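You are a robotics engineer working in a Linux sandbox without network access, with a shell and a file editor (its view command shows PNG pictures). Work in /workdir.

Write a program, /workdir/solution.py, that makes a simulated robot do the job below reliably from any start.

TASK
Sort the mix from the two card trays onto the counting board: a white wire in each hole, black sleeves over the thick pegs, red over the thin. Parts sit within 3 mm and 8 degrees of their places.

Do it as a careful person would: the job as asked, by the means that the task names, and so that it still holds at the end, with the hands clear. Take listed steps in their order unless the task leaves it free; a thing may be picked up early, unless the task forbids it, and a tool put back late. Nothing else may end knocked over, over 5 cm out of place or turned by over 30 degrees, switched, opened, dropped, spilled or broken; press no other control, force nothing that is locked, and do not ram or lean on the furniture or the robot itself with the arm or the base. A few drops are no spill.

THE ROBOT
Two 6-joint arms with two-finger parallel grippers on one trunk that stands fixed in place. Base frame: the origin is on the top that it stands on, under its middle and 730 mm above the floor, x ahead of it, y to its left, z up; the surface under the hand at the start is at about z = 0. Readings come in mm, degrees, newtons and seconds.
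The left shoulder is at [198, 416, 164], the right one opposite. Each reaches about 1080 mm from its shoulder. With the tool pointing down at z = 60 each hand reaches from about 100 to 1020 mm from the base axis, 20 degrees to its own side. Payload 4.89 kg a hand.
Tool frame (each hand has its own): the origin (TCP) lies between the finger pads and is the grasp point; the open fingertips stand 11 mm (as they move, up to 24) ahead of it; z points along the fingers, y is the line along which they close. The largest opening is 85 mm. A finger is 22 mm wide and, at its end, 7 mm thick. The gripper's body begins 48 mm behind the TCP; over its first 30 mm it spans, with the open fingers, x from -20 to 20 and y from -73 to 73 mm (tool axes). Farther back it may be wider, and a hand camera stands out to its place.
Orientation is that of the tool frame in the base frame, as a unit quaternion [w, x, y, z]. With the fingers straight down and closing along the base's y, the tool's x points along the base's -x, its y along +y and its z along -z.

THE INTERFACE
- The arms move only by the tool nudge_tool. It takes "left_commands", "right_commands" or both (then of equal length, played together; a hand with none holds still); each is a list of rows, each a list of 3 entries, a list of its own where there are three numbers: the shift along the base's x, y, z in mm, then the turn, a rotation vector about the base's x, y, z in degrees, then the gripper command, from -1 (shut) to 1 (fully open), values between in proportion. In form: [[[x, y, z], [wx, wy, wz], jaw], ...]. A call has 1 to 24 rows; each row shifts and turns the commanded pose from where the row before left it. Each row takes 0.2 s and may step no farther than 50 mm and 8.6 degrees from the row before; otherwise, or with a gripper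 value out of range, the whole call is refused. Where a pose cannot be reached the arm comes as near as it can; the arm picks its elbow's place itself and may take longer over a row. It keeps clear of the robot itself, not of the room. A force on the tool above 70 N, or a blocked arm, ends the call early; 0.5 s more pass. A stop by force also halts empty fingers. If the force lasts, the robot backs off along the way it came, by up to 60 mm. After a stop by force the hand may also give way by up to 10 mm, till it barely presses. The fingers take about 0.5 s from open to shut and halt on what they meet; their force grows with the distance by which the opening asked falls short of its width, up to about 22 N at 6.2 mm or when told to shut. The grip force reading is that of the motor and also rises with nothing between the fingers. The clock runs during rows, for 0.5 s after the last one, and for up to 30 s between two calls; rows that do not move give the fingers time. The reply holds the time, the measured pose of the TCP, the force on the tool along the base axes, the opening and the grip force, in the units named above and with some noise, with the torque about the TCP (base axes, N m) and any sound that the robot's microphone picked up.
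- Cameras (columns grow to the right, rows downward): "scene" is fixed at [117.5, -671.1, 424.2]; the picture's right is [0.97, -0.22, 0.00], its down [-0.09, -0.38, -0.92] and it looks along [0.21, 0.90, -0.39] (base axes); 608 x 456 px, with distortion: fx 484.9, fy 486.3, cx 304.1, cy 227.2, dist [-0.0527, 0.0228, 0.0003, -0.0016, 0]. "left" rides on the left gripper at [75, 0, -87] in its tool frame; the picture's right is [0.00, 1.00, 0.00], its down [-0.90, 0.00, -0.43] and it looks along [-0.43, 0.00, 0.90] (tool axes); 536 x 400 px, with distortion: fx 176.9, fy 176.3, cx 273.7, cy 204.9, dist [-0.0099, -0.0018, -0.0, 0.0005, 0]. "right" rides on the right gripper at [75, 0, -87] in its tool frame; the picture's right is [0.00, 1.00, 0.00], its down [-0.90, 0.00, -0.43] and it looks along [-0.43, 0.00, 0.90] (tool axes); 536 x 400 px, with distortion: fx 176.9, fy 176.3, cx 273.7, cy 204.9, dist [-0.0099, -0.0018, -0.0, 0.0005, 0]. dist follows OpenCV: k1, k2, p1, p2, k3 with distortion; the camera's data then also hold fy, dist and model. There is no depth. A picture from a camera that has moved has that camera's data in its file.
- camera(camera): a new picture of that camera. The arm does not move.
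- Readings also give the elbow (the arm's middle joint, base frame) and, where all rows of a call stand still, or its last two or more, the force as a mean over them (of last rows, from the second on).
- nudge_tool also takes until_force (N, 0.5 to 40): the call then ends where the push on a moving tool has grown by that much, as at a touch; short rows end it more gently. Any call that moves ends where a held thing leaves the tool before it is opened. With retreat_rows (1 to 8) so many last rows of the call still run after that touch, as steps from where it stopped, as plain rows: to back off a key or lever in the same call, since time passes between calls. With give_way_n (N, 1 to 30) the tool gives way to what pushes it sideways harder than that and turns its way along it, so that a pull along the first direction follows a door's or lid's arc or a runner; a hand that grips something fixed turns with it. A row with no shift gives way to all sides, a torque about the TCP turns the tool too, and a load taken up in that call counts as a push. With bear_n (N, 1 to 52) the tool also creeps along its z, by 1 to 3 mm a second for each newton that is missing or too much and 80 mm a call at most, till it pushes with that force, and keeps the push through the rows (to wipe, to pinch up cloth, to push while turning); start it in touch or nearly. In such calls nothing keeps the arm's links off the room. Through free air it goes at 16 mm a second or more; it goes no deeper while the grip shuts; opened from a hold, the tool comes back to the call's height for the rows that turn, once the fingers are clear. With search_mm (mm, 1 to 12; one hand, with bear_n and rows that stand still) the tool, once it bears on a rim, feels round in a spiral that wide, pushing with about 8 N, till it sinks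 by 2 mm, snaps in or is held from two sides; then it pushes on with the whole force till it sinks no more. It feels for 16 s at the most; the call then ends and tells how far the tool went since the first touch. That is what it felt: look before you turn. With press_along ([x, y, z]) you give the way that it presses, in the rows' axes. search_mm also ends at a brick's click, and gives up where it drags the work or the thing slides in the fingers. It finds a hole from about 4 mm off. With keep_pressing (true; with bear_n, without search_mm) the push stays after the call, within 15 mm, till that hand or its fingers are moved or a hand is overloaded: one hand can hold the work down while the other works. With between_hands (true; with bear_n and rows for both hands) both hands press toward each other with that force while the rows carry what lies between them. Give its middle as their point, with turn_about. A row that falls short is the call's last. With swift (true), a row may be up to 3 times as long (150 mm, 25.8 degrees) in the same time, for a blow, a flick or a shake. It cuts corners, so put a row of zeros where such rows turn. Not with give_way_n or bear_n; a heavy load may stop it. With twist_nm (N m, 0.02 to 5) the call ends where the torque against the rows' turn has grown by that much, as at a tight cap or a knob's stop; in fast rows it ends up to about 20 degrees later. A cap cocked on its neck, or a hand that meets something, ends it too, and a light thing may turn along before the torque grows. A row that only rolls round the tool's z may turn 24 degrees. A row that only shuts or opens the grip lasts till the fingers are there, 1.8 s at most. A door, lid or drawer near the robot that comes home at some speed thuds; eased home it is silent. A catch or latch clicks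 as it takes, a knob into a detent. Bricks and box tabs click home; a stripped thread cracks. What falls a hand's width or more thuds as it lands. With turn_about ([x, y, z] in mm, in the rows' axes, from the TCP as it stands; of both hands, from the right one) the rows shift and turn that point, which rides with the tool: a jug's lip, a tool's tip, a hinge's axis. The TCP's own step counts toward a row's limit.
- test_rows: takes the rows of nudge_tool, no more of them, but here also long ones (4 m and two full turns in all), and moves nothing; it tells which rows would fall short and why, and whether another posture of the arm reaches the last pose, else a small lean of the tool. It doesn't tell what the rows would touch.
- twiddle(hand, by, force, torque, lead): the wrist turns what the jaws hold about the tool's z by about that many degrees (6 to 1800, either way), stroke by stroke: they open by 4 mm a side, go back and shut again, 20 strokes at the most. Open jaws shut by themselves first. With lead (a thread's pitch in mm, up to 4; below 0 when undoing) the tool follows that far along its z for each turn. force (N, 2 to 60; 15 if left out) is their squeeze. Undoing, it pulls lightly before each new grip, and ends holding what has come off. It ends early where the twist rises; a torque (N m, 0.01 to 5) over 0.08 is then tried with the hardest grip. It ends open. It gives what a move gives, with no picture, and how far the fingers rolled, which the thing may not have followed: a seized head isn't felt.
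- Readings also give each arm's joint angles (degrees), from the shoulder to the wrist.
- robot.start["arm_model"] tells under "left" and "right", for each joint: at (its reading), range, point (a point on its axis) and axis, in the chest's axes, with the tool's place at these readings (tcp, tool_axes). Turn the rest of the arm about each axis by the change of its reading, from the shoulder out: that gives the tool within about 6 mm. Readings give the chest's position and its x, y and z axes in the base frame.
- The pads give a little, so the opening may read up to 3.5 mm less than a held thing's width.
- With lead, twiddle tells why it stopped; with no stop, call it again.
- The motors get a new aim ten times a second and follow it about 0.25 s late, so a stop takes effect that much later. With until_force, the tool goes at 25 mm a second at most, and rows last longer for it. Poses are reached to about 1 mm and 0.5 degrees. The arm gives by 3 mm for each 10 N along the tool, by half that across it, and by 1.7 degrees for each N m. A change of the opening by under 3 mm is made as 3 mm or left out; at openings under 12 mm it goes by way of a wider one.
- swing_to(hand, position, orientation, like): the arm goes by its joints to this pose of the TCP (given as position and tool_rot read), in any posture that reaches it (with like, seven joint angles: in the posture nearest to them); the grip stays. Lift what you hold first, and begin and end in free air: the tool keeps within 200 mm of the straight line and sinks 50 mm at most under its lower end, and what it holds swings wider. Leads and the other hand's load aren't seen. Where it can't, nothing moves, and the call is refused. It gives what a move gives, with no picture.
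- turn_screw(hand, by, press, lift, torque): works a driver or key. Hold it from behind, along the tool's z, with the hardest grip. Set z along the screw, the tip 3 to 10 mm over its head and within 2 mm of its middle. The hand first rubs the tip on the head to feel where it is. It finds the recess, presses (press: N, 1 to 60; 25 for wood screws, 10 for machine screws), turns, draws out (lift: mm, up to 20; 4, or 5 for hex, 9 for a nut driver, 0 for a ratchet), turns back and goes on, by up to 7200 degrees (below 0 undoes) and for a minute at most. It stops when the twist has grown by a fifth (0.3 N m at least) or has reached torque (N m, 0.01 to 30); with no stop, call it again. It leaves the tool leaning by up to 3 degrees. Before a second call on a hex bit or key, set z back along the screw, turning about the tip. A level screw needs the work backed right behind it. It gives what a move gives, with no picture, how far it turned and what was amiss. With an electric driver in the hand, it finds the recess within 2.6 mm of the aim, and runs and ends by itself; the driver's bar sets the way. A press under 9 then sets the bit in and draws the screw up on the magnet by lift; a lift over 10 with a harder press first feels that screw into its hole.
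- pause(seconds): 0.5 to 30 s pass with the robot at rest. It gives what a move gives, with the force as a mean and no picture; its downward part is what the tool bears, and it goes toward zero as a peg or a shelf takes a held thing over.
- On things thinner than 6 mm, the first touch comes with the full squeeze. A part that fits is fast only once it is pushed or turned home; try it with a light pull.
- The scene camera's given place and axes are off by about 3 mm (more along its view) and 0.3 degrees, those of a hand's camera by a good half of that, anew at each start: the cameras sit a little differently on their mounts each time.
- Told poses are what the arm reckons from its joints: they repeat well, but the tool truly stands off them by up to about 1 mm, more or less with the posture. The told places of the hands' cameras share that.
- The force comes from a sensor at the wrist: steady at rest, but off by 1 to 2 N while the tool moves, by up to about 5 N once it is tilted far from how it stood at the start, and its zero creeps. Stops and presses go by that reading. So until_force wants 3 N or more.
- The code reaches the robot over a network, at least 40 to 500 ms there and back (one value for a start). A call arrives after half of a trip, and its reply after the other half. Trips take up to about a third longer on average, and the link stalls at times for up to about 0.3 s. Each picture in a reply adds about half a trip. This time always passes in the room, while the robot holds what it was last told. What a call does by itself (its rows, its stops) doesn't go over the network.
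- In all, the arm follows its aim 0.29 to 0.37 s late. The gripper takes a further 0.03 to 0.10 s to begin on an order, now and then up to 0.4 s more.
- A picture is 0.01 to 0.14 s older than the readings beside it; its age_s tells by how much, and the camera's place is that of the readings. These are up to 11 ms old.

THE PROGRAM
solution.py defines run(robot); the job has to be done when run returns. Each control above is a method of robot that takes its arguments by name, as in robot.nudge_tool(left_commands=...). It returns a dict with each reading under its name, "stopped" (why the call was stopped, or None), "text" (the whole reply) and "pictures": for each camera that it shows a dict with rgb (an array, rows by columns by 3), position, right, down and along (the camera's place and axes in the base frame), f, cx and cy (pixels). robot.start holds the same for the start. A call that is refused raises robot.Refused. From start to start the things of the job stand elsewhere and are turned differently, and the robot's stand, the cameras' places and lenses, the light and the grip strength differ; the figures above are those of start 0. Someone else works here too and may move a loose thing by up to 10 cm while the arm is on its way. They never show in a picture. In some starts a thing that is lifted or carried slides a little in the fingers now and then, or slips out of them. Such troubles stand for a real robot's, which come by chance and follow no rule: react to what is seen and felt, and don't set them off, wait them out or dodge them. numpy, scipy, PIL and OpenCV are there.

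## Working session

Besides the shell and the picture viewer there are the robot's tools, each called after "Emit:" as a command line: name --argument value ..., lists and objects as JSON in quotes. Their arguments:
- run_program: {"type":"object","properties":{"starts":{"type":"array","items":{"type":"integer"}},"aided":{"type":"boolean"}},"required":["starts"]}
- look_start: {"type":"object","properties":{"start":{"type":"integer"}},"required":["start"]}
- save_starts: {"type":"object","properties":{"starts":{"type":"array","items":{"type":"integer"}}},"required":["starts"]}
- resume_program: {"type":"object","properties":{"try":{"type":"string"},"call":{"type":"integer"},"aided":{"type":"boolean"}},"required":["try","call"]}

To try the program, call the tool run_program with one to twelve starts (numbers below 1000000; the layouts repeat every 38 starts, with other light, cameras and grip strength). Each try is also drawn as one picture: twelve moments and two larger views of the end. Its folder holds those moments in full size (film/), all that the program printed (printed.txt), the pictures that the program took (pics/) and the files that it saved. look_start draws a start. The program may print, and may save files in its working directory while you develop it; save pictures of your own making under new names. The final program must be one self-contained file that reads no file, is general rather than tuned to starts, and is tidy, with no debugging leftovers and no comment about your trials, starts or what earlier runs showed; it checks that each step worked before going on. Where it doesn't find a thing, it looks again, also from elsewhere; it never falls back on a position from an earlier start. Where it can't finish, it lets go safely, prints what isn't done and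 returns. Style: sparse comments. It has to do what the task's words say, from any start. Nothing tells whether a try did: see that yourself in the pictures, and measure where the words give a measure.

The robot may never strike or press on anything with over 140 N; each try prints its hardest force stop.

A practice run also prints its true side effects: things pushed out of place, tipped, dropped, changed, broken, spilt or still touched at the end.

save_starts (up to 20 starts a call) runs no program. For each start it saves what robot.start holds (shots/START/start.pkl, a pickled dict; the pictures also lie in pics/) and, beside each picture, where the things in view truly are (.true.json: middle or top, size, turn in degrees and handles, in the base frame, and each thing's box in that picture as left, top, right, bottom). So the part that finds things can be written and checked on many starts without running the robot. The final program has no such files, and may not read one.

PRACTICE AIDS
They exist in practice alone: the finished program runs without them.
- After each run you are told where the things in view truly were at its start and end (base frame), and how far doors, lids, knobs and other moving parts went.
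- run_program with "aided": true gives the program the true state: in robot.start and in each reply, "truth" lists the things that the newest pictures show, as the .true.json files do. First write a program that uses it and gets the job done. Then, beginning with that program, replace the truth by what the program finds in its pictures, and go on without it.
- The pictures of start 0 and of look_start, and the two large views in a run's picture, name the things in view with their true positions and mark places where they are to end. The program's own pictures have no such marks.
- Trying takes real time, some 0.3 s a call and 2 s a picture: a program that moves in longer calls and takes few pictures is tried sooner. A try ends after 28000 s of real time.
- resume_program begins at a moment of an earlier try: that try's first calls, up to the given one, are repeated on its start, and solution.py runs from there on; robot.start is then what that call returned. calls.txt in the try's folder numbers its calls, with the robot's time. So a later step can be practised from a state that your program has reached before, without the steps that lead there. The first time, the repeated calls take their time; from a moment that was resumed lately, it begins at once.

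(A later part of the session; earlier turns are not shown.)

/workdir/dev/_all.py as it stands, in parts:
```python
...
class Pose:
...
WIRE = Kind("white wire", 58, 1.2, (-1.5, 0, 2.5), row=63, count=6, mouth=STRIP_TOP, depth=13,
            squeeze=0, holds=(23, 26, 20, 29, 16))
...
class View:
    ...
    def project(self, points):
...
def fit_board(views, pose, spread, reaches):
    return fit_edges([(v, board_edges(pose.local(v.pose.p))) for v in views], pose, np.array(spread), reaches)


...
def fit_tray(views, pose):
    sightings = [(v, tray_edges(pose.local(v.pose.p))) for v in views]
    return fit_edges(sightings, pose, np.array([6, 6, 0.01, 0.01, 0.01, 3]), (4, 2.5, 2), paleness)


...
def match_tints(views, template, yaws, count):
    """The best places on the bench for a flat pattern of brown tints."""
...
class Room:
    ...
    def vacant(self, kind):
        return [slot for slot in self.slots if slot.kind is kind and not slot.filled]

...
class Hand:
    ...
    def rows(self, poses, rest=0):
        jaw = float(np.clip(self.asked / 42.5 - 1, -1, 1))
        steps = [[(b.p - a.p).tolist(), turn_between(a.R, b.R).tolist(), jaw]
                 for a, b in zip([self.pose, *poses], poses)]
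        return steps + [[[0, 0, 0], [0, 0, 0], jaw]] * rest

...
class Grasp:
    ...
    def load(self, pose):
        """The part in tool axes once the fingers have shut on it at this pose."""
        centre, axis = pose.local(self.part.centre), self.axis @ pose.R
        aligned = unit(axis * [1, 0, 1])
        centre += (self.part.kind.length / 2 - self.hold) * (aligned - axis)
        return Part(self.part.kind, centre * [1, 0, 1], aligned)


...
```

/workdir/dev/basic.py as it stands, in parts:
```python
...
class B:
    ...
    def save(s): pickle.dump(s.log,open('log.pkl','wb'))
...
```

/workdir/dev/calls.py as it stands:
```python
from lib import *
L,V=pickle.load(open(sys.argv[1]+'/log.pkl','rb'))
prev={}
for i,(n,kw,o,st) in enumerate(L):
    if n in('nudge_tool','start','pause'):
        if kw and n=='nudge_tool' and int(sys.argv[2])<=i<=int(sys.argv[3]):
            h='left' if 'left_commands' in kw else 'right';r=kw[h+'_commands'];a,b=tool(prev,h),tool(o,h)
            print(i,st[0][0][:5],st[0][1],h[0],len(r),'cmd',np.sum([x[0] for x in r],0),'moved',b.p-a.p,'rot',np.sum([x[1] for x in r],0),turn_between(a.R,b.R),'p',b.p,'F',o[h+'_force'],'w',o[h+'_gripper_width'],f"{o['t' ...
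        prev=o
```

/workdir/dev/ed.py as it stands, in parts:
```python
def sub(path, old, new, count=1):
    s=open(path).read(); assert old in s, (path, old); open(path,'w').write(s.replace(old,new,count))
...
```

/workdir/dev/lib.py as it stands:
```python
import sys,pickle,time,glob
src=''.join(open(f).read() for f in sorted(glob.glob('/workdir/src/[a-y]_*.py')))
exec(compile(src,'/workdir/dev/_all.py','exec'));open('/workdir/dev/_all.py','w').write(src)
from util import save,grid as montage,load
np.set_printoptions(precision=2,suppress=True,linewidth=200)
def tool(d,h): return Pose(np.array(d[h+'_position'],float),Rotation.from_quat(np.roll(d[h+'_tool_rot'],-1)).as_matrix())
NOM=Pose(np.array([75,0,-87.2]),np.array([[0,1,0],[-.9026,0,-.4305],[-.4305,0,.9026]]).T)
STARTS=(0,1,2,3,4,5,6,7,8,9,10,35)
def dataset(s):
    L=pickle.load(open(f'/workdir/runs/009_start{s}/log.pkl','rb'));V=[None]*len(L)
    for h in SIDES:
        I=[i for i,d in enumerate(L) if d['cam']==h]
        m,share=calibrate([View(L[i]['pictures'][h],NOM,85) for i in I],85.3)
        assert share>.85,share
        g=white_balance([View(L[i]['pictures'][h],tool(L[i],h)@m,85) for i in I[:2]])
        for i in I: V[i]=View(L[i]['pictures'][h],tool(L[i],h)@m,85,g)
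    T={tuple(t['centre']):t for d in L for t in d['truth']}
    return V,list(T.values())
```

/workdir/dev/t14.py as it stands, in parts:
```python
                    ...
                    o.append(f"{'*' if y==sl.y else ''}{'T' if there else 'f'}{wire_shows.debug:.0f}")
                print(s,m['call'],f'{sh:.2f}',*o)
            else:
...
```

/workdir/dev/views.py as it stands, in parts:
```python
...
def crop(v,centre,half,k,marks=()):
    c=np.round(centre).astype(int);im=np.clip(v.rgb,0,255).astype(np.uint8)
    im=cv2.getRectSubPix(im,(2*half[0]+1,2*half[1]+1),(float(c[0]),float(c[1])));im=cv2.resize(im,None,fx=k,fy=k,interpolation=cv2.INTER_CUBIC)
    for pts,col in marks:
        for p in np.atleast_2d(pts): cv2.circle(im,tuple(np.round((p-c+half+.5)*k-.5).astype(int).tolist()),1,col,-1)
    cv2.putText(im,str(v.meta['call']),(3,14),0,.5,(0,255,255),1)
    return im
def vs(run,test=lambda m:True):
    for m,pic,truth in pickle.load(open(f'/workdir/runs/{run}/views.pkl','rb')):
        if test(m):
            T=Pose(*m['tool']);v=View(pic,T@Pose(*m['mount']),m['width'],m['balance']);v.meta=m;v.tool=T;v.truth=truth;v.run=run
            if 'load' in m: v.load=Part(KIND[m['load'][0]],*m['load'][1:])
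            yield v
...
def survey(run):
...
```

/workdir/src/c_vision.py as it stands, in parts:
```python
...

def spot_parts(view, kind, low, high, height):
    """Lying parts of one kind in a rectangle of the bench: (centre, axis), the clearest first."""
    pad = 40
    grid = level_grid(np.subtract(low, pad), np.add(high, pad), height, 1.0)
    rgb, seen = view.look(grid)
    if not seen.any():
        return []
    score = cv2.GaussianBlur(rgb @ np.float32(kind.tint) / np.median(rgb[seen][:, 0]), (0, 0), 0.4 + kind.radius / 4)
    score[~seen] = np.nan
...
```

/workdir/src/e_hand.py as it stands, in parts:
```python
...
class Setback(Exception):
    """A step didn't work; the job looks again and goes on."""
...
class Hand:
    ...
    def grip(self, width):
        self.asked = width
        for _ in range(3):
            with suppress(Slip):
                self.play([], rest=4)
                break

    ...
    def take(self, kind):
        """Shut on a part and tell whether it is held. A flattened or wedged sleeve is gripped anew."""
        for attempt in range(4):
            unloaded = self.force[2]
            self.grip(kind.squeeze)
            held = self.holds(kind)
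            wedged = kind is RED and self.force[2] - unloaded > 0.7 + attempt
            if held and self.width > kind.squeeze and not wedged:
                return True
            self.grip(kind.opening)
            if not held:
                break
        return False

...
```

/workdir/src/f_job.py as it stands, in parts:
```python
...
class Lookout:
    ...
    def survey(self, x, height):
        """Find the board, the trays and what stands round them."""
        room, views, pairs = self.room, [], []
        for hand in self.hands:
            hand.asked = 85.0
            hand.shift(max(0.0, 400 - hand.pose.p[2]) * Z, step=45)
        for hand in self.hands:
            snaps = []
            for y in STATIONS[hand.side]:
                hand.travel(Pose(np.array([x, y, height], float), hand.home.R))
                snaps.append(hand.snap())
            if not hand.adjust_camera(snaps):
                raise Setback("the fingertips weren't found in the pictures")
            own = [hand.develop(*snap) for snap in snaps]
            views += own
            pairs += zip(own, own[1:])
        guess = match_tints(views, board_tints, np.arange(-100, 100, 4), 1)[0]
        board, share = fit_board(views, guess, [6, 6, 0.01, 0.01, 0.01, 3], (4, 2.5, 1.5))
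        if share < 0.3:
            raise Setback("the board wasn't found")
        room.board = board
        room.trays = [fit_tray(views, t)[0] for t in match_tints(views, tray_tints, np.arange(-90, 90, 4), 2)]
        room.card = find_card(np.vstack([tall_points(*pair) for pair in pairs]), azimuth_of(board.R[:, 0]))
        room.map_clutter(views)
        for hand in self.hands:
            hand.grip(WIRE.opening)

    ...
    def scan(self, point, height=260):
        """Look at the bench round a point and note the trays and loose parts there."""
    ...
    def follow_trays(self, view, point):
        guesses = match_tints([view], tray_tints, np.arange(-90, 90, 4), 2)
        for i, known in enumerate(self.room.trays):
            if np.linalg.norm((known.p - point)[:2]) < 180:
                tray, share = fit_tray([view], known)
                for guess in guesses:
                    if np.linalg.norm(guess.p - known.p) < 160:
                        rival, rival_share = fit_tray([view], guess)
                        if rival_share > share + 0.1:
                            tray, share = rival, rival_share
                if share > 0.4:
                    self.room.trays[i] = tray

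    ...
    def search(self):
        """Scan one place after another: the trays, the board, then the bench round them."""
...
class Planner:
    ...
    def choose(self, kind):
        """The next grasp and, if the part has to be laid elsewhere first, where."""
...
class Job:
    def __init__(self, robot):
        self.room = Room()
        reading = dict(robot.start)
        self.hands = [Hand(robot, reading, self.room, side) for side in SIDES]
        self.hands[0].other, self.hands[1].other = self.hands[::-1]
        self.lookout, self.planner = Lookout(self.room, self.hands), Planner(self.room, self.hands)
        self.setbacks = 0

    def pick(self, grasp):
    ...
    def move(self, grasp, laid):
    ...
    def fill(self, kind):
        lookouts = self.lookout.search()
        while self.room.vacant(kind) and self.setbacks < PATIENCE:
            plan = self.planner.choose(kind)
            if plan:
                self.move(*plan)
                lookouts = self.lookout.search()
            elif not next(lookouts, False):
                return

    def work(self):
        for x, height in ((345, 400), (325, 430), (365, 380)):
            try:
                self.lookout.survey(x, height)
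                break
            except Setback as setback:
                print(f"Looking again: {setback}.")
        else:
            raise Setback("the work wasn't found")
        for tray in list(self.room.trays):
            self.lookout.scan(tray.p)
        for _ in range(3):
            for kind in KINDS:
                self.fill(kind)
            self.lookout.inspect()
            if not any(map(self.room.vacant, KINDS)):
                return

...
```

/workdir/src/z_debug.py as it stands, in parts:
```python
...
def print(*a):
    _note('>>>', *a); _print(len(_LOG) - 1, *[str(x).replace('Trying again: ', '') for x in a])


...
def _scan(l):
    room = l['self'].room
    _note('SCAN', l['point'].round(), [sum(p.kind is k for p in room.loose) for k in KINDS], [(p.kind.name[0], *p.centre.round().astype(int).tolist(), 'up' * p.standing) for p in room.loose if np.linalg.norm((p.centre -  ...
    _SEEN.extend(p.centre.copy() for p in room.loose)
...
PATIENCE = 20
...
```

```bash
cd /workdir; grep -B3 -A6 "isn't where" runs/026_start272/notes.txt | cut -c1-220; echo; grep -B2 -A3 "missed the" runs/026_start342034/notes.txt | cut -c1-220; echo; grep -h -B1 "doesn't show" runs/026*/notes.txt | grep PLACE | cut -c1-200; grep -h "PLACE" runs/026*/notes.txt | grep -o "seat [0-9.]*" | cut -c6-9 | grep . | sort -n | tr '\n' ' '
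```

```text
[250 605s]     load gauge [ 1.05  0.38 -0.   -0.1 ] lean 36
[253 610s]   PLACE azimuth=-55 miss=[ 0.07 -0.2  -9.02] y 105.0 board [-0.42 -1.34 -0.45] seat [0.56 0.92 0.6 ] 
[257 627s] PICK r black [  85. -178.   10.] az -146 lean 28 hold 9 w 20.0/0.1 explained=0.69 along 0.0 side 0.0
[257 627s] >>> Trying again: the black sleeve isn't where it was.
[260 636s] scan report failed TypeError("can't multiply sequence by non-int of type 'numpy.bool'")
[270 662s] PICK r black [  79. -172.   10.] az -145 lean 28 hold 9 w 10.8/1.9 explained=0.71 error=0.15 along 0.0 side 0.0
[273 671s]     load gauge [ 1.19  0.73 -0.45 -0.3 ] lean 28
[278 682s]     ins 0  depth 9.2/9.0 end [-0.17  0.14]
[279 682s]     load gauge [ 1.14  0.79 -0.05 -0.2 ] lean 29
[282 687s]   PLACE azimuth=-60 miss=[-0.28 -0.29 -8.94] y -105.0 board [-0.22 -1.07 -0.38] seat [0.6  0.92 0.48] 

[221 430s]   PLACE azimuth=80 miss=[-0.24 -0.45 -8.52] y -105.0 board [-0.61  1.03 -0.05] seat [0.57 0.91 0.47] 
[238 466s] PICK l black [381. 628.  10.] az 109 lean 34 hold 9 w 20.3/0.1 explained=0.8 error=0.35 along 0.0 side 0.0
[238 466s] >>> Trying again: the fingers missed the black sleeve.
[241 472s] SCAN [381. 628.  10.] [0, 3, 4] []
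[255 500s] PICK l black [377. 498.  10.] az -110 lean 34 hold 9 w 19.9/0.1 explained=0.74 error=0.56 along 0.0 side 0.0
[255 500s] >>> Trying again: the fingers missed the black sleeve.
[258 506s] SCAN [377. 498.  10.] [0, 3, 4] []
[268 529s] PICK l black [249. 602.  10.] az -124 lean 34 hold 9 w 10.8/1.4 explained=0.81 error=0.29 along 0.0 side 0.0
[273 548s]     load gauge [ 1.27  0.37  0.2  -0.05] lean 35
--
[305 608s]   PLACE azimuth=35 miss=[ 0.18  0.46 -8.94] y 63.0 board [ 0.56  0.47 -0.36] seat [0.61 0.93 0.42] 
[320 638s] PICK l black [377. 496.  10.] az -112 lean 28 hold 9 w 20.3/0.0 explained=0.74 error=0.34 along 0.0 side 0.0
[320 638s] >>> Trying again: the fingers missed the black sleeve.
[323 644s] SCAN [377. 496.  10.] [0, 1, 4] []
[338 675s] PICK l black [378. 495.  10.] az -114 lean 0 hold 3.5 w 19.9/0.0 explained=0.64 error=0.38 along 0.0 side 0.0
[338 675s] >>> Trying again: the fingers missed the black sleeve.
[341 681s] SCAN [378. 495.  10.] [0, 1, 4] []
[353 706s] PICK l black [378. 494.  10.] az -116 lean 22 hold 9 w 10.8/1.0 explained=0.72 error=0.33 along 0.0 side 0.0
[357 718s]     load gauge [ 1.42  0.83 -0.4  -0.3 ] lean 22

[164 333s]   PLACE azimuth=70 miss=[ -0.36   0.44 -12.58] y -63.0 board [-0.16  0.67 -0.04] seat 0.4399999976158142 
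[194 410s]   PLACE azimuth=70 miss=[ -0.42  -0.07 -12.98] y -105.0 board [-0.27  0.96 -0.05] seat 0.27000001072883606 
[131 264s]   PLACE azimuth=70 miss=[ -0.35  -0.14 -13.52] y -63.0 board [-1.37  1.21  0.45] seat 0.1899999976158142 
[130 308s]   PLACE azimuth=120 miss=[ -0.19   0.34 -13.28] y -63.0 board [-0.22 -0.58  0.66] seat 0.09000000357627869 
[85 163s]   PLACE azimuth=-85 miss=[ -0.31   0.54 -12.91] y 105.0 board [-0.87 -0.09 -0.25] seat 0.3199999928474426 
[49 110s]   PLACE azimuth=120 miss=[ -0.16  -0.01 -12.71] y -21.0 board [-0.19 -0.2   0.38] seat 0.11999999731779099 
[81 190s]   PLACE azimuth=120 miss=[ -0.04  -0.2  -10.71] y -63.0 board [ 0.23 -0.26  1.02] seat 0.14000000059604645 
[88 172s]   PLACE azimuth=-85 miss=[ -0.24   0.36 -12.95] y 105.0 board [-0.39 -2.17 -0.7 ] seat 0.4000000059604645 
0.09 0.11 0.14 0.18 0.27 0.31 0.37 0.38 0.40 0.43 0.46 0.50 0.50 0.52 0.54 0.54 0.56 0.56 0.56 0.58 0.60 0.60 0.62 0.62 0.63 0.64 0.67 0.68 0.69 0.72 0.72 0.72 0.74 0.76 0.76 0.80 0.83 0.85 0.87 0.88 0.91 0.91 0.97 1.01 1.03 1.04 1.04 1.07 1.11 1.12 1.17 1.20 1.21 1.25 1.26 1.27 1.29 1.30 1.32 1.33 1.36 1.37 1.37 1.38 1.44 1.45 1.47 1.48 1.5 
```

```bash
cd /workdir; cat > dev/t22.py <<'E'
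from views import *
import os
for run in sorted(os.listdir('/workdir/runs')):
    if run[:3] not in sys.argv[1:]: continue
    L,V=pickle.load(open(f'/workdir/runs/{run}/log.pkl','rb'))
    o=[]
    for i,(n,kw,r,st) in enumerate(L):
        if n=='nudge_tool':
            (k,rows),=[(k,v) for k,v in kw.items() if k.endswith('commands')];s=k[:-9]
            w=(rows[0][2]+1)*42.5
            if abs(w-10)<.1 and st[0][0]=='pick' and len(rows)==4: o.append(f"{s[0]}{r[s+'_gripper_width']}/{r[s+'_grip_force']}")
    print(run,*o)
E
cd dev; python3 t22.py 026 024 025; cd ..; python3 dev/calls.py runs/026_start342034 233 239 | cut -c1-250
```

```text
024_start10 r8.8/7.7 r10.0/2.3 r9.2/8.6 r10.4/2.8 r9.2/8.8 r10.4/2.2 r9.2/8.4 r10.4/1.6 l9.2/7.5 l10.4/1.7 l11.2/1.5 l10.8/2.0
024_start11 r10.9/1.8 r10.5/2.4 l10.9/2.0 l9.2/7.6 l10.9/1.9 l10.5/2.6 r10.9/2.2 r9.2/8.4 r10.5/2.1
024_start12 r10.8/2.2 r9.3/8.5 r10.5/2.6 r9.3/8.1 r10.5/2.1 l10.8/1.5 l10.5/3.0 l10.5/1.9
024_start13 r10.8/1.8 r9.2/8.4 r10.5/2.6 r8.8/9.7 r9.2/8.4 r10.5/2.8 l10.5/1.8 l9.2/8.9 l10.5/3.4 l10.8/1.2
024_start14 r10.8/1.5 r10.4/2.6 r9.6/6.4 r9.6/6.5 r9.6/6.9 r9.2/7.7 r10.8/2.4 l10.8/1.5 l9.6/6.7 l9.6/6.9 l9.6/7.2 l9.6/6.6 l9.2/7.1 l10.8/1.1 l10.4/1.9
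024_start15
024_start16 r10.8/1.8 r10.8/1.5 r10.5/2.2 l10.8/2.4 l10.8/1.5 l10.5/2.2
024_start17 r10.9/1.3 r10.4/3.1 r9.1/7.1 r10.9/1.6 l10.9/2.1 l10.4/2.5 l10.4/2.6
024_start18 r10.9/2.0 r10.5/2.7 r10.9/1.3 l10.9/2.0 l10.5/3.0 l10.9/1.7
024_start20 r10.4/1.7 r9.2/9.8 r10.4/2.5 r10.9/1.5 l10.9/1.8 l9.2/8.8 l10.4/2.5 l8.7/10.7 l9.2/9.1 l10.4/3.0
024_start21 r9.6/7.3 r9.6/6.5 r9.6/6.7 r10.7/1.5 r10.4/1.9 r9.6/6.6 r9.6/7.5 r9.3/8.5 r10.7/2.0 l9.3/7.2 l9.6/6.5 l9.6/6.6 l9.3/7.4 l9.6/7.0 l10.7/1.5 l10.4/2.4 l9.3/6.7 l10.7/1.3
024_start9 r10.9/2.3 r10.5/2.7 r11.2/0.9 l10.9/1.4 l10.5/2.3 l9.5/6.2 l9.2/6.8 l9.5/6.2 l9.5/6.5 l9.5/7.3 l9.5/7.8 l10.9/1.6
025_start15 r10.8/1.5 r10.5/2.9 r10.8/1.5 l10.8/2.0 l10.8/1.7 l10.5/2.7 l9.2/6.8 l10.5/2.1 l9.2/7.4 l10.5/2.0 l9.7/6.8 l10.8/2.1 l10.5/2.3 r10.5/2.6
025_start22 l10.4/1.9 l9.2/9.5 l10.4/3.0 l10.0/2.9 l10.4/1.7 r10.4/2.6 r8.8/10.4 r9.2/9.4 r10.4/3.3 r10.8/2.4
025_start23 r10.8/2.2 r8.8/11.2 r9.2/8.8 r10.4/2.5 l10.4/1.6 l9.2/8.5 l10.4/3.7 l10.4/2.8 l10.4/2.8 l10.8/2.4 r10.4/3.0 l9.9/3.1 l10.4/2.8 r9.2/8.5 r10.4/2.7
025_start24 l10.4/2.1 l9.4/8.4 l10.4/2.5 l10.8/2.6 l10.1/3.1 l9.4/9.2 l10.4/3.5 r10.4/1.8 r10.8/0.9 r10.4/2.7
025_start25 l10.8/1.4 l9.6/6.9 l9.6/6.4 l9.6/6.5 l9.6/6.8 l9.6/6.7 l9.2/7.3 l10.8/1.6 r9.6/6.2 r9.6/6.4 r9.6/7.2 r9.6/6.9 r9.6/6.7 r9.2/7.3 r9.2/7.1 r10.8/1.2 r10.3/2.0 r9.6/7.2 r10.8/1.8 r9.6/6.4 r10.8/1.6 r10.8/0.9 l10.3/2.2 l9.6/6.8 l10.8/1.2 l10.8/1.2
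025_start26 l10.9/1.8 l9.2/9.1 l10.4/3.0 l10.9/1.8 l10.4/3.0 r10.4/2.4 r10.4/3.3 r10.9/1.7 r10.4/3.1
026_start1016 l10.5/2.1 l8.8/10.1 l10.9/1.5 r10.5/2.2 r10.9/1.2 r10.5/2.2 l10.5/3.1
026_start11430 r10.8/1.8 r10.8/0.6 r11.3/0.7 r10.3/2.0 l10.8/2.3 l10.3/2.9 l9.7/5.8 l9.2/7.4 l10.8/2.0
026_start151 r10.7/1.2 r10.4/2.2 r9.6/6.6 r10.7/1.2 l10.7/1.0 l10.4/2.1 l10.7/1.5
026_start190033 r10.8/1.6 r10.4/2.6 r9.2/7.4 r10.8/1.7 l10.8/2.2 l10.4/2.9 l9.2/6.8 l10.4/1.7
026_start272 l10.8/1.5 l9.7/6.8 l10.8/1.9 l10.3/2.1 l9.7/6.3 l10.8/1.6 r10.8/2.1 r10.3/2.2 r10.8/0.9 r10.8/1.1
026_start342034 r9.4/6.3 r9.4/6.2 r11.2/1.1 r10.8/1.3 r10.8/1.5 r10.5/3.0 l9.4/5.9 l13.3/0.1 l9.4/6.6 l9.4/5.7 l9.4/6.0 l9.4/5.3 l9.4/5.6 l11.2/0.9 l11.2/0.5 l10.8/1.4 l10.5/1.9 l9.4/6.0 l9.4/6.4 l9.4/5.8 l9.4/5.9 l9.4/6.5 l9.4/5.6 l9.4/6.8 l9.4/5.9 l9.4/6.5 l11.2/1.0 l10.8/1.4
026_start38031 l10.8/1.5 l10.4/2.3 l9.7/7.5 l10.8/1.0 r10.8/1.9 r10.4/1.9 r9.2/6.9 r10.8/1.4
026_start407 r10.8/0.9 r10.4/3.0 r10.8/1.7 l10.8/1.9 l10.0/3.0 l10.8/1.8 l10.4/3.1
026_start453 r10.9/2.2 r10.4/2.7 r10.4/1.5 l9.2/8.3 l10.4/2.6
026_start5007 r10.8/2.0 r10.4/3.2 r10.8/1.9 l10.4/2.4 l8.8/7.9 l10.0/2.9 l10.8/1.5 l10.0/2.8 l10.8/1.8
026_start760036 r10.8/2.1 r10.8/1.9 r10.3/2.3 l10.8/1.5 l10.8/1.5 l11.3/1.5
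026_start76032 r10.8/1.4 r10.8/2.4 r9.6/6.1 r9.6/5.4 r10.5/3.0 r10.5/2.3 l10.8/1.1 l10.8/1.4 l10.5/2.2
233 pick 1393 l 4 cmd [0 0 0] moved [0. 0. 0.] rot [0 0 0] [0. 0. 0.] p [384.3 618.3  31.1] F [-0.4, -0.4, 2.2] w 9.4 1.7s 
234 pick 1393 l 4 cmd [0 0 0] moved [ 0.1  0.  -0.1] rot [0 0 0] [0. 0. 0.] p [384.4 618.3  31. ] F [-0.4, -0.4, 1.8] w 19.9 1.8s 
235 pick 1393 l 4 cmd [0 0 0] moved [-0.1  0.   0. ] rot [0 0 0] [0. 0. 0.] p [384.3 618.3  31. ] F [-0.3, -0.5, 2.2] w 9.4 2.0s 
236 pick 1393 l 4 cmd [0 0 0] moved [0. 0. 0.] rot [0 0 0] [0. 0. 0.] p [384.3 618.3  31. ] F [-0.5, -0.4, 2.1] w 20.3 1.8s 
237 pick 1393 l 4 cmd [0 0 0] moved [0.1 0.  0.1] rot [0 0 0] [0. 0. 0.] p [384.4 618.3  31.1] F [-0.5, -0.5, 2.5] w 9.4 2.0s 
238 pick 1393 l 4 cmd [0 0 0] moved [0. 0. 0.] rot [0 0 0] [0. 0. 0.] p [384.4 618.3  31.1] F [-0.6, -0.4, 2.0] w 20.3 1.8s 
239 recov 1497 l 5 cmd [ 0.  0. 30.] moved [ 0.3  0.  29.8] rot [0. 0. 0.] [ 0.02  0.03 -0.06] p [384.7 618.3  60.9] F [-0.3, -0.3, 1.5] w 20.3 1.8s 
```

```bash
cd /workdir/dev; cat > t21.py <<'E'
from views import *
import os
for run in sorted(os.listdir('/workdir/runs')):
    if run[:3] not in sys.argv[1:]: continue
    try: S,V=survey(run)
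    except Exception as e: print(run,repr(e)); continue
    if not V: continue
    b=Pose(*V[0]['board']);o=[]
    for t in match_tints(S,tray_tints,np.arange(-90,90,4),5):
        t,sh=fit_tray(S,t);t2,sh2=fit_tray(S,t)
        o.append(f'{sh:.2f}>{sh2:.2f}({np.linalg.norm(t.p-t2.p):.0f})')
    o.append('B')
    for t in match_tints(S,board_tints,np.arange(-100,100,4),3):
        t,sh=fit_board(S,t,[6, 6, 0.01, 0.01, 0.01, 3], (4, 2.5, 1.5))
        o.append(f'{sh:.2f}')
    print(run,' '.join(o),flush=True)
E
time python3 t21.py 026 020; cd ..; grep -h "gauge" runs/026*/notes.txt | sed 's/.*\[\(.*\)\].*/\1/' | awk '{a=$3<0?-$3:$3;b=$4<0?-$4:$4; if(a>0.9||b>0.9) print}' ; grep -h " ins " runs/026*/notes.txt | awk '{print $4}' | sort | uniq -c
```

```text
020_start1 0.65>0.65(0) 0.70>0.70(0) 0.07>0.08(0) 0.06>0.06(4) 0.23>0.23(0) B 0.80 0.09 0.10
020_start19 0.74>0.74(0) 0.73>0.73(0) 0.07>0.07(0) 0.07>0.08(2) 0.19>0.20(2) B 0.76 0.10 0.06
020_start35 0.65>0.66(0) 0.83>0.84(0) 0.02>0.02(1) 0.16>0.23(8) 0.03>0.03(8) B 0.68 0.00 0.05
020_start4 0.54>0.54(0) 0.54>0.53(0) 0.07>0.07(2) 0.06>0.05(2) 0.12>0.15(8) B 0.62 0.07 0.32
020_start5 0.70>0.71(0) 0.36>0.40(1) 0.07>0.07(0) 0.04>0.04(1) 0.18>0.18(0) B 0.76 0.08 0.06
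020_start6 0.67>0.67(0) 0.85>0.85(0) 0.01>0.01(1) 0.06>0.06(0) 0.05>0.19(17) B 0.70 0.00 0.06
020_start7 0.62>0.62(0) 0.73>0.73(0) 0.07>0.07(1) 0.05>0.05(0) 0.10>0.12(11) B 0.79 0.10 0.19
020_start8 0.61>0.61(0) 0.71>0.71(0) 0.07>0.07(1) 0.08>0.08(0) 0.13>0.12(1) B 0.76 0.07 0.12
026_start1016 0.63>0.64(0) 0.76>0.76(0) 0.07>0.07(0) 0.10>0.10(1) 0.17>0.16(1) B 0.71 0.07 0.08
026_start11430 0.76>0.76(0) 0.79>0.80(0) 0.08>0.07(0) 0.15>0.16(0) 0.12>0.13(0) B 0.65 0.07 0.15
026_start151 0.66>0.66(0) 0.68>0.68(0) 0.07>0.08(2) 0.11>0.12(10) 0.04>0.05(2) B 0.81 0.19 0.31
026_start190033 0.75>0.75(0) 0.73>0.73(0) 0.07>0.07(1) 0.12>0.14(3) 0.18>0.18(0) B 0.70 0.10 0.07
026_start272 0.59>0.60(0) 0.69>0.69(0) 0.01>0.02(7) 0.22>0.24(1) 0.04>0.05(6) B 0.75 0.00 0.06
026_start342034 0.72>0.72(0) 0.60>0.60(0) 0.06>0.07(1) 0.26>0.27(5) 0.06>0.07(3) B 0.76 0.07 0.30
026_start38031 0.69>0.70(0) 0.67>0.67(0) 0.07>0.07(0) 0.04>0.04(3) 0.04>0.04(0) B 0.59 0.14 0.15
026_start407 0.54>0.54(0) 0.68>0.68(0) 0.07>0.08(0) 0.11>0.12(0) 0.04>0.09(22) B 0.64 0.17 0.07
026_start453 0.56>0.56(0) 0.01>0.01(2) 0.75>0.75(0) 0.26>0.24(0) 0.02>0.02(1) B 0.79 0.00 0.06
026_start5007 0.59>0.59(0) 0.78>0.78(0) 0.07>0.07(0) 0.14>0.15(3) 0.12>0.15(3) B 0.69 0.15 0.06
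026_start760036 0.75>0.75(0) 0.65>0.65(0) 0.08>0.08(0) 0.13>0.13(0) 0.06>0.12(25) B 0.65 0.11 0.20
026_start76032 0.73>0.72(0) 0.43>0.43(0) 0.08>0.07(1) 0.05>0.06(3) 0.15>0.15(1) B 0.77 0.07 0.27
1.29 0.42 0.95 1.05
1.07 0.53 2.1  1.75
1.08 0.47 2.85 2.35
    182 0
      1 1
      1 4
real	1m26.555s
user	1m33.414s
sys	0m0.177s
```

```bash
cd /workdir; grep -B3 -A4 -E "2.1  1.75|2.85 2.35|0.95 1.05" runs/026*/notes.txt | cut -c1-200; grep -B2 -A2 -E " ins [14] " runs/026*/notes.txt | cut -c1-200
```

```text
runs/026_start11430/notes.txt-[238 503s] PICK r black [ 328. -213.   10.] az -94 lean 34 hold 9 w 11.3/1.7 explained=0.72 error=-0.04 along 0.0 side 0.0
runs/026_start11430/notes.txt-[241 510s]     load gauge [ 1.64  0.5  -0.4  -0.5 ] lean 35
runs/026_start11430/notes.txt-[248 524s]     ins 0  depth 8.6/9.0 end [-0.23 -0.38]
runs/026_start11430/notes.txt:[249 524s]     load gauge [1.29 0.42 0.95 1.05] lean 33
runs/026_start11430/notes.txt-[252 528s]   PLACE azimuth=75 miss=[ -0.64  -2.19 -11.24] y -63.0 board [-0.5   0.69 -0.43] seat [0.57 0.93 0.62] 
runs/026_start11430/notes.txt-[262 551s] PICK r black [ 320. -146.   10.] az 122 lean 34 hold 9 w 10.3/1.5 explained=0.78 error=-0.06 along 0.0 side 0.0
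runs/026_start11430/notes.txt-[266 564s]     load gauge [ 1.56  0.39  0.1  -0.15] lean 35
runs/026_start11430/notes.txt-[273 576s]     ins 0  depth 9.6/9.0 end [-0.06 -0.03]
--
runs/026_start272/notes.txt-[395 951s]     ins 0  depth 8.8/9.0 end [-0.45  0.26]
runs/026_start272/notes.txt-[398 955s]   PLACE azimuth=-55 miss=[-0.45  0.26 -8.78] y 63.0 board [ 0.01 -1.68 -1.2 ] seat [0.55 0.97 0.34] 
runs/026_start272/notes.txt-[412 996s] PICK r red s [146. -50.   8.] az -155 lean 39 hold 5 w 7.3/25.1 explained=0.88 error=0.23 along 0.0 side 0.0
runs/026_start272/notes.txt:[416 1006s]     load gauge [1.07 0.53 2.1  1.75] lean 38
runs/026_start272/notes.txt-[429 1032s]     ins 1 push=[-0.5 -0.5  6.3] depth 9.4/9.0 end [-1.07 -1.04]
runs/026_start272/notes.txt-[430 1032s]     load gauge [0.92 0.19 0.1  0.2 ] lean 37
runs/026_start272/notes.txt-[433 1036s]   PLACE azimuth=-85 miss=[-0.78 -0.72 -9.71] y -63.0 board [-0.19 -0.04  0.27] seat [0.52 0.94 0.77] 
runs/026_start272/notes.txt-[437 1053s] SCAN [286. 125.  -0.] [0, 0, 0] []
--
runs/026_start342034/notes.txt-[353 706s] PICK l black [378. 494.  10.] az -116 lean 22 hold 9 w 10.8/1.0 explained=0.72 error=0.33 along 0.0 side 0.0
runs/026_start342034/notes.txt-[357 718s]     load gauge [ 1.42  0.83 -0.4  -0.3 ] lean 22
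runs/026_start342034/notes.txt-[363 729s]     ins 0  depth 8.9/9.0 end [ 0.19 -0.2 ]
runs/026_start342034/notes.txt:[364 729s]     load gauge [1.08 0.47 2.85 2.35] lean 20
runs/026_start342034/notes.txt-[367 733s]   PLACE azimuth=-120 miss=[  1.33   1.92 -16.35] y 105.0 board [-0.36 -0.18 -0.12] seat [0.61 0.88 1.62] 
runs/026_start342034/notes.txt-[377 753s] PICK l red s [382. 565.   8.] az -117 lean 34 hold 5 w 7.7/22.8 explained=0.88 error=0.26 along 0.0 side 0.0
runs/026_start342034/notes.txt-[380 761s]     load gauge [ 1.97  0.7   0.35 -0.05] lean 36
runs/026_start342034/notes.txt-[384 769s]     ins 0  depth 9.9/9.0 end [ 0.57 -0.43]
runs/026_start11430/notes.txt-[36 67s] PICK l white [358. 501.  13.] az -159 lean 34 hold 23 w 2.3/18.3 explained=0.77 error=0.0 along 0.0 side 0.0
runs/026_start11430/notes.txt-[41 84s]     load 
runs/026_start11430/notes.txt:[76 141s]     ins 4 push=[1.8 0.3 4.6] depth 12.6/13.0 end [4.12 1.76]
runs/026_start11430/notes.txt-[77 141s]     load 
runs/026_start11430/notes.txt-[80 145s]   PLACE azimuth=20 miss=[  4.12   1.76 -12.58] y 21.0 board [ 0.55  0.84 -1.25] seat 0.8899999856948853 
--
runs/026_start272/notes.txt-[412 996s] PICK r red s [146. -50.   8.] az -155 lean 39 hold 5 w 7.3/25.1 explained=0.88 error=0.23 along 0.0 side 0.0
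runs/026_start272/notes.txt-[416 1006s]     load gauge [1.07 0.53 2.1  1.75] lean 38
runs/026_start272/notes.txt:[429 1032s]     ins 1 push=[-0.5 -0.5  6.3] depth 9.4/9.0 end [-1.07 -1.04]
runs/026_start272/notes.txt-[430 1032s]     load gauge [0.92 0.19 0.1  0.2 ] lean 37
runs/026_start272/notes.txt-[433 1036s]   PLACE azimuth=-85 miss=[-0.78 -0.72 -9.71] y -63.0 board [-0.19 -0.04  0.27] seat [0.52 0.94 0.77] 
```

```bash
cd /workdir/dev; python3 calls.py ../runs/026_start11430 31 46 | cut -c1-230; cat > /tmp/m.py <<'E'
from views import *
ims=[]
for v in vs('026_start11430',lambda m:m['call']<200 and m['fn'] in('approach','pick')):
    if hasattr(v,'load'):
        ld=v.load;pts=v.project(v.tool(np.array([ld.tip,2*ld.centre-ld.tip])))
        ims.append(crop(v,np.array([274,205.]),(40,70),4,[(pts+[4,0],(255,0,0))]))
save('a',montage(ims,6))
E
PYTHONPATH=. python3 /tmp/m.py
```

```text
32 pick 1381 l 1 cmd [-0.81  0.97 -5.95] moved [-0.2  0.8 -6.4] rot [-0.03  0.29 -0.24] [ 0.21  0.66 -0.09] p [367.4 506.3  61. ] F [-0.2, -2.1, -0.4] w 10.8 1.8s 
33 pick 1382 l 6 cmd [ -0.61   0.17 -22.55] moved [ -0.8  -0.6 -22.5] rot [-0.24 -0.37 -0.15] [-0.36 -0.58 -0.35] p [366.6 505.7  38.5] F [0.5, -2.4, -0.2] w 10.8 2.0s 
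34 pick 1391 l 4 cmd [ 0.19  0.77 -3.05] moved [-0.5  1.1 -3.2] rot [0.12 0.21 0.2 ] [-0.02  0.11 -0.01] p [366.1 506.8  35.3] F [0.6, -2.3, -0.7] w 10.8 1.7s 
35 pick 1393 l 4 cmd [0 0 0] moved [0.  0.  0.1] rot [0 0 0] [0. 0. 0.] p [366.1 506.8  35.4] F [0.7, -2.1, 0.1] w 2.3 1.8s 
36 pick 1397 l 5 cmd [ 0.  0. 40.] moved [ 0.2  0.  39.8] rot [0. 0. 0.] [0. 0. 0.] p [366.3 506.8  75.2] F [-0.2, -2.2, -0.8] w 2.3 1.9s 
37 appro 1449 l 24 cmd [ 100.88 -108.66   21.35] moved [ 101.  -108.7   21.5] rot [ -19.38   -5.61 -170.85] [ -42.88   15.64 -164.84] p [467.3 398.1  96.7] F [1.0, 0.4, -0.4] w 2.3 7.3s 
38 appro 1449 l 24 cmd [ -48.49 -183.85   73.7 ] moved [ -49.  -182.6   73.7] rot [  73.51   25.75 -152.59] [  73.91   59.86 -141.24] p [418.3 215.5 170.4] F [0.0, 3.4, 0.5] w 2.3 5.7s 
39 appro 1449 l 3 cmd [ -2.2   -1.86 -68.46] moved [ -1.6  -2.3 -69.1] rot [ 1.59  0.1  -1.59] [ 1.56 -0.03 -1.95] p [416.7 213.2 101.3] F [-0.3, 3.0, 0.8] w 2.3 1.5s 
40 appro 1450 l 5 cmd [ -0.21  -0.77 -14.52] moved [  0.1  -1.1 -13.4] rot [ 0.15 -0.03  0.07] [0. 0. 0.] p [416.8 212.1  87.9] F [-0.1, 3.5, 1.5] w 2.3 1.8s 
42 place 1469 l 4 cmd [  0.19   1.21 -12.36] moved [ -0.5   0.9 -13. ] rot [ 0.15 -0.04 -0.06] [0. 0. 0.] p [416.3 213.   74.9] F [-0.2, 3.3, 1.5] w 2.3 2.1s 
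43 inser 1421 l 2 cmd [1. 0. 0.] moved [ 1.7  0.8 -0.2] rot [ 0.5  0.5 -0. ] [ 0.85  0.51 -0.02] p [418.  213.8  74.7] F [0.1, 2.8, 1.1] w 2.3 1.3s 
44 inser 1421 l 2 cmd [-1. -1.  0.] moved [-1.8 -2.1  0.1] rot [ 0.  -0.5 -0. ] [-0.19 -0.71  0.1 ] p [416.2 211.7  74.8] F [0.1, 3.6, 1.1] w 2.3 1.3s 
45 inser 1421 l 2 cmd [1. 1. 0.] moved [ 1.8  2.2 -0.1] rot [0.5 0.5 0. ] [ 0.29  0.73 -0.04] p [418.  213.9  74.7] F [-0.5, 3.2, 1.1] w 2.3 1.2s 
46 inser 1422 l 3 cmd [0 0 0] moved [-0.1 -0.1 -0.1] rot [0 0 0] [0. 0. 0.] p [417.9 213.8  74.6] F [-0.2, 3.2, 1.0] w 2.3 1.5s Traceback (most recent call last):
  File "/tmp/m.py", line 1, in <module>
    from views import *
  File "/workdir/dev/views.py", line 1, in <module>
    from lib import *
  File "/workdir/dev/lib.py", line 3, in <module>
    exec(compile(src,'/workdir/dev/_all.py','exec'));open('/workdir/dev/_all.py','w').write(src)
    ~~~~^^^^^^^^^^^^^^^^^^^^^^^^^^^^^^^^^^^^^^^^^^^^
  File "/workdir/dev/_all.py", line 6, in <module>
    import cv2
ModuleNotFoundError: No module named 'cv2'
```

View /workdir/v/a.png

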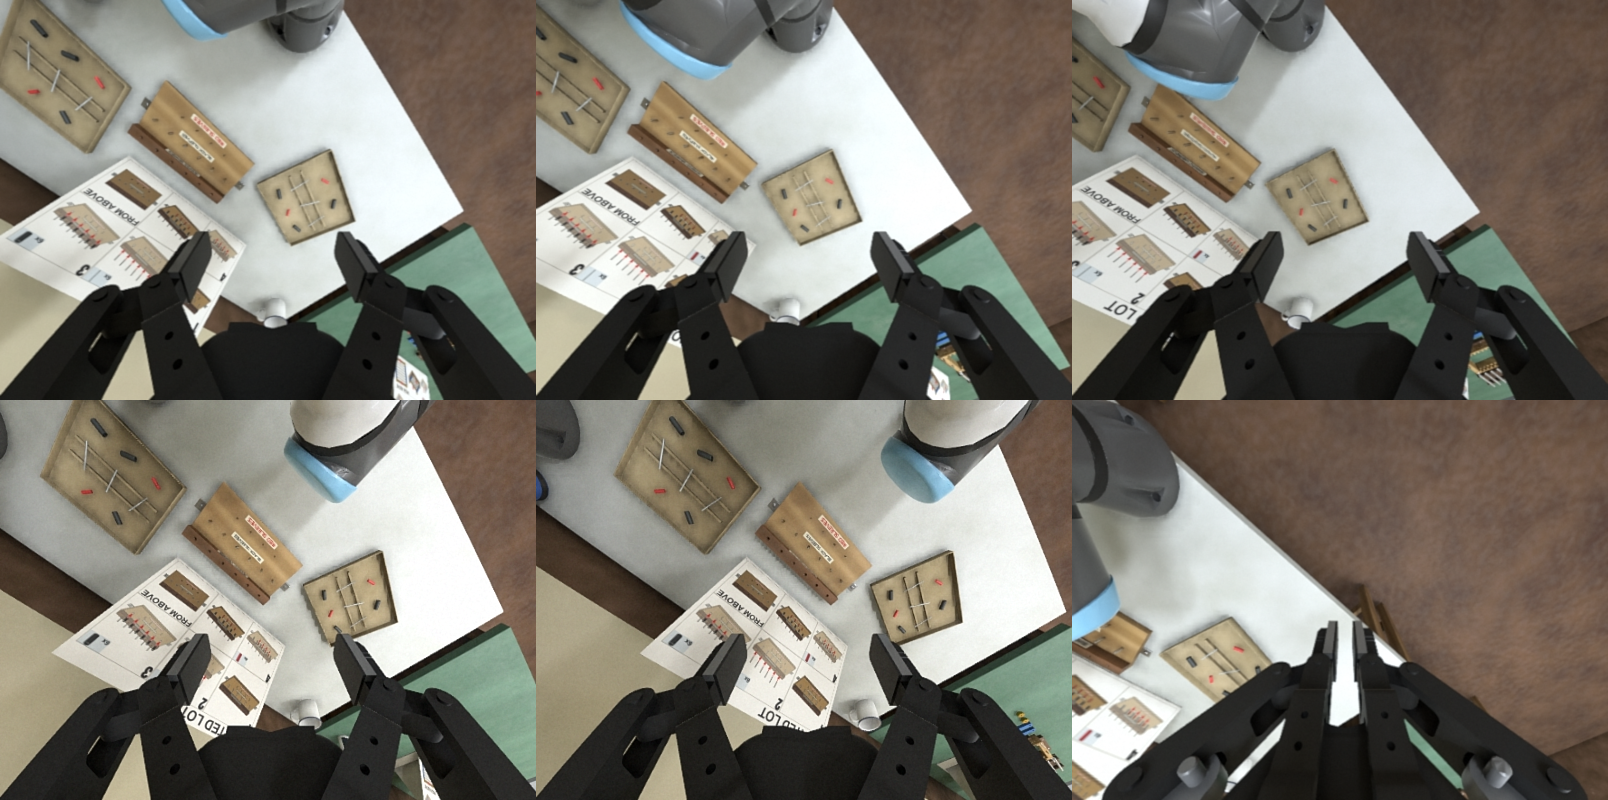

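```bash
cd /workdir/dev; cp /tmp/m.py m.py; python3 m.py
```

```text
(no output)
```

View /workdir/v/a.png

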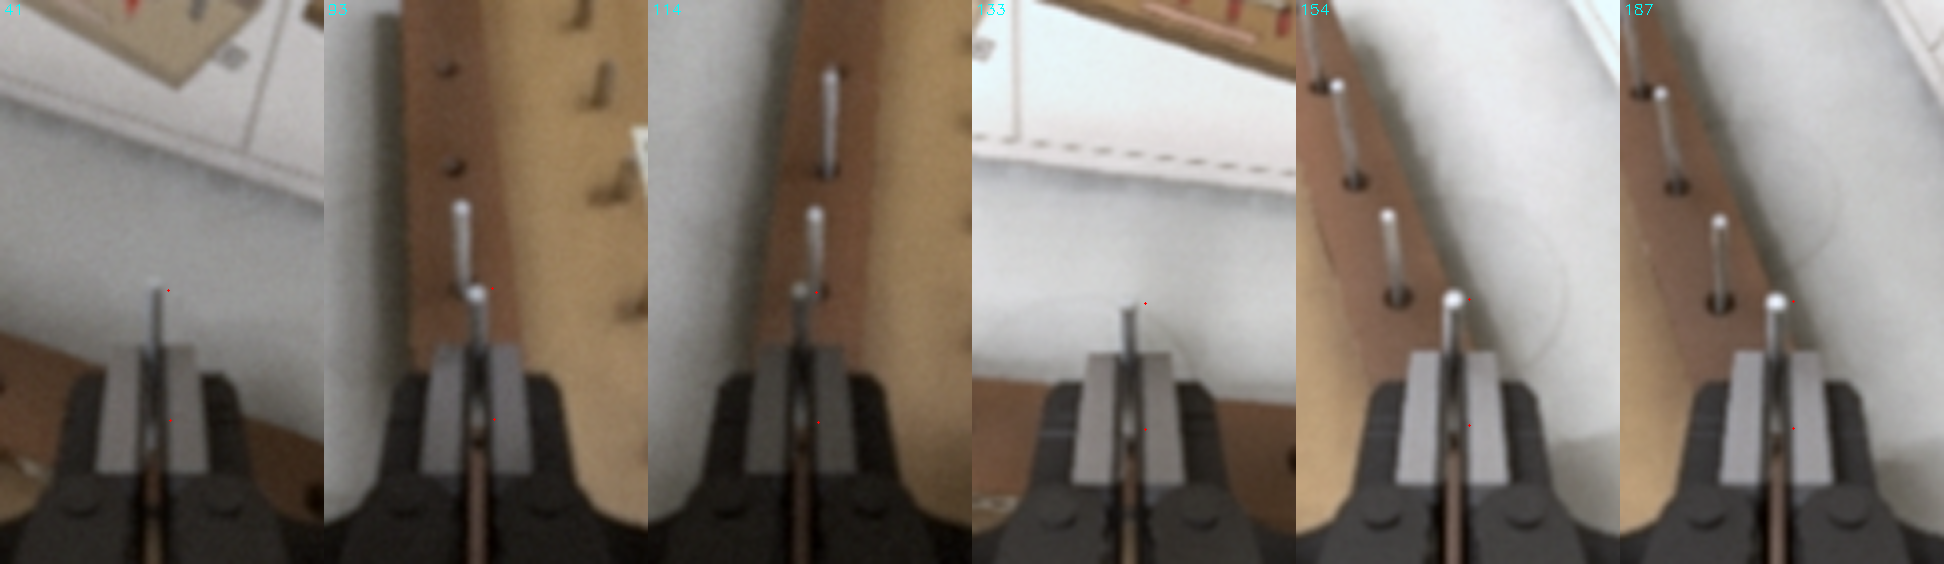

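```bash
cd /workdir; cat dev/ed.py; cat > dev/e1.py <<'E'
from ed import *
sub('f_job.py','''        guess = match_tints(views, board_tints, np.arange(-100, 100, 4), 1)[0]
        board, share = fit_board(views, guess, [6, 6, 0.01, 0.01, 0.01, 3], (4, 2.5, 1.5))
        if share < 0.3:
            raise Setback("the board wasn't found")
        room.board = board
        room.trays = [fit_tray(views, t)[0] for t in match_tints(views, tray_tints, np.arange(-90, 90, 4), 2)]
''','''        board, share = find_board(views)
        if share < 0.4:
            raise Setback("the board wasn't found")
        room.board, room.trays = board, [tray for tray, _ in find_trays(views)[:2]]
''')
sub('f_job.py','''        for hand in self.hands:
            hand.grip(WIRE.opening)
''','''        for hand in self.hands:
            hand.grip(WIRE.opening)
        for tray in list(room.trays):
            self.scan(tray.p)
        if not all(any(np.linalg.norm(part.centre - tray.p) < 150 for part in room.loose) for tray in room.trays):
            raise Setback("a tray wasn't found")
''')
sub('f_job.py','''        guesses = match_tints([view], tray_tints, np.arange(-90, 90, 4), 2)
        for i, known in enumerate(self.room.trays):
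            if np.linalg.norm((known.p - point)[:2]) < 180:
                tray, share = fit_tray([view], known)
                for guess in guesses:
                    if np.linalg.norm(guess.p - known.p) < 160:
                        rival, rival_share = fit_tray([view], guess)
                        if rival_share > share + 0.1:
                            tray, share = rival, rival_share
''','''        for i, known in enumerate(self.room.trays):
            if np.linalg.norm((known.p - point)[:2]) < 180:
                tray, share = fit_tray([view], known)
                for rival, rival_share in find_trays([view]):
                    if np.linalg.norm(rival.p - known.p) < 160 and rival_share > share + 0.1:
                        tray, share = rival, rival_share
''')
sub('f_job.py','''        else:
            raise Setback("the work wasn't found")
        for tray in list(self.room.trays):
            self.lookout.scan(tray.p)
        for _ in range(3):
''','''        if self.room.clutter is None:
            raise Setback("the work wasn't found")
        for _ in range(3):
''')
sub('f_job.py','''        lookouts = self.lookout.search()
        while self.room.vacant(kind) and self.setbacks < PATIENCE:
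            plan = self.planner.choose(kind)
            if plan:
                self.move(*plan)
                lookouts = self.lookout.search()
            elif not next(lookouts, False):
                return
''','''        while self.room.vacant(kind) and self.setbacks < PATIENCE:
            plan = self.planner.choose(kind)
            if plan:
                self.move(*plan)
                self.search = self.lookout.search()
            elif not next(self.search, False):
                return
''')
sub('f_job.py','''        self.setbacks = 0
''','''        self.search, self.setbacks = self.lookout.search(), 0
''')
sub('c_vision.py','''def spot_parts(''','''def find_board(views):
    guesses = match_tints(views, board_tints, np.arange(-100, 100, 4), 3)
    fits = [fit_board(views, guess, [6, 6, 0.01, 0.01, 0.01, 3], (4, 2.5, 1.5)) for guess in guesses]
    return max(fits, key=lambda fit: fit[1])


def find_trays(views):
    """Likely trays with the share of their edges that show, the likeliest first."""
    guesses = match_tints(views, tray_tints, np.arange(-90, 90, 4), 6)
    return sorted((fit_tray(views, guess) for guess in guesses), key=lambda fit: -fit[1])


def spot_parts(''')
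sub('e_hand.py','''        for attempt in range(4):
            unloaded''','''        for attempt in range(7):
            unloaded''')
sub('z_debug.py',"'up' * p.standing","'up' * bool(p.standing)")
E
cd dev; python3 e1.py; cd ..; dev/build.sh; cat dev/build.sh; cd dev; cat > t23.py <<'E'
from views import *
import os
for run in ['026_start453','026_start272','026_start76032']:
    S,V=survey(run);t=time.time()
    print(run,find_board(S)[1],[(t.p.round(),round(s,2)) for t,s in find_trays(S)[:3]],time.time()-t)
    for v in vs(run,lambda m:m['fn']=='look_down' and m['call']<140):
        t=time.time();print('  ',v.meta['call'],[(t.p.round()[:2],round(float(s),2)) for t,s in find_trays([v])[:3]],round(time.time()-t,1))
E
python3 t23.py
```

```text
def sub(path, old, new, count=1):
    s=open(path).read(); assert old in s, (path, old); open(path,'w').write(s.replace(old,new,count))
def between(path, a, b, new):
    s=open(path).read(); i=s.index(a); j=s.index(b,i) if b else len(s); open(path,'w').write(s[:i]+new+s[j:])
1735 solution.py
#!/bin/sh
# build.sh [final]
cd /workdir
if [ "$1" = final ]; then cat src/[a-y]_*.py > solution.py; else cat src/[a-z]_*.py > solution.py; fi
python -m py_compile solution.py && wc -l solution.pyTraceback (most recent call last):
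  File "/workdir/dev/e1.py", line 2, in <module>
    sub('f_job.py','''        guess = match_tints(views, board_tints, np.arange(-100, 100, 4), 1)[0]
    ~~~^^^^^^^^^^^^^^^^^^^^^^^^^^^^^^^^^^^^^^^^^^^^^^^^^^^^^^^^^^^^^^^^^^^^^^^^^^^^^^^^^^^^^^^^^^^^^
            board, share = fit_board(views, guess, [6, 6, 0.01, 0.01, 0.01, 3], (4, 2.5, 1.5))
            ^^^^^^^^^^^^^^^^^^^^^^^^^^^^^^^^^^^^^^^^^^^^^^^^^^^^^^^^^^^^^^^^^^^^^^^^^^^^^^^^^^
    ...<7 lines>...
            room.board, room.trays = board, [tray for tray, _ in find_trays(views)[:2]]
            ^^^^^^^^^^^^^^^^^^^^^^^^^^^^^^^^^^^^^^^^^^^^^^^^^^^^^^^^^^^^^^^^^^^^^^^^^^^
    ''')
    ^^^^
  File "/workdir/dev/ed.py", line 2, in sub
    s=open(path).read(); assert old in s, (path, old); open(path,'w').write(s.replace(old,new,count))
      ~~~~^^^^^^
FileNotFoundError: [Errno 2] No such file or directory: 'f_job.py'
Traceback (most recent call last):
  File "/workdir/dev/t23.py", line 5, in <module>
    print(run,find_board(S)[1],[(t.p.round(),round(s,2)) for t,s in find_trays(S)[:3]],time.time()-t)
              ^^^^^^^^^^
NameError: name 'find_board' is not defined. Did you mean: 'fit_board'?
```

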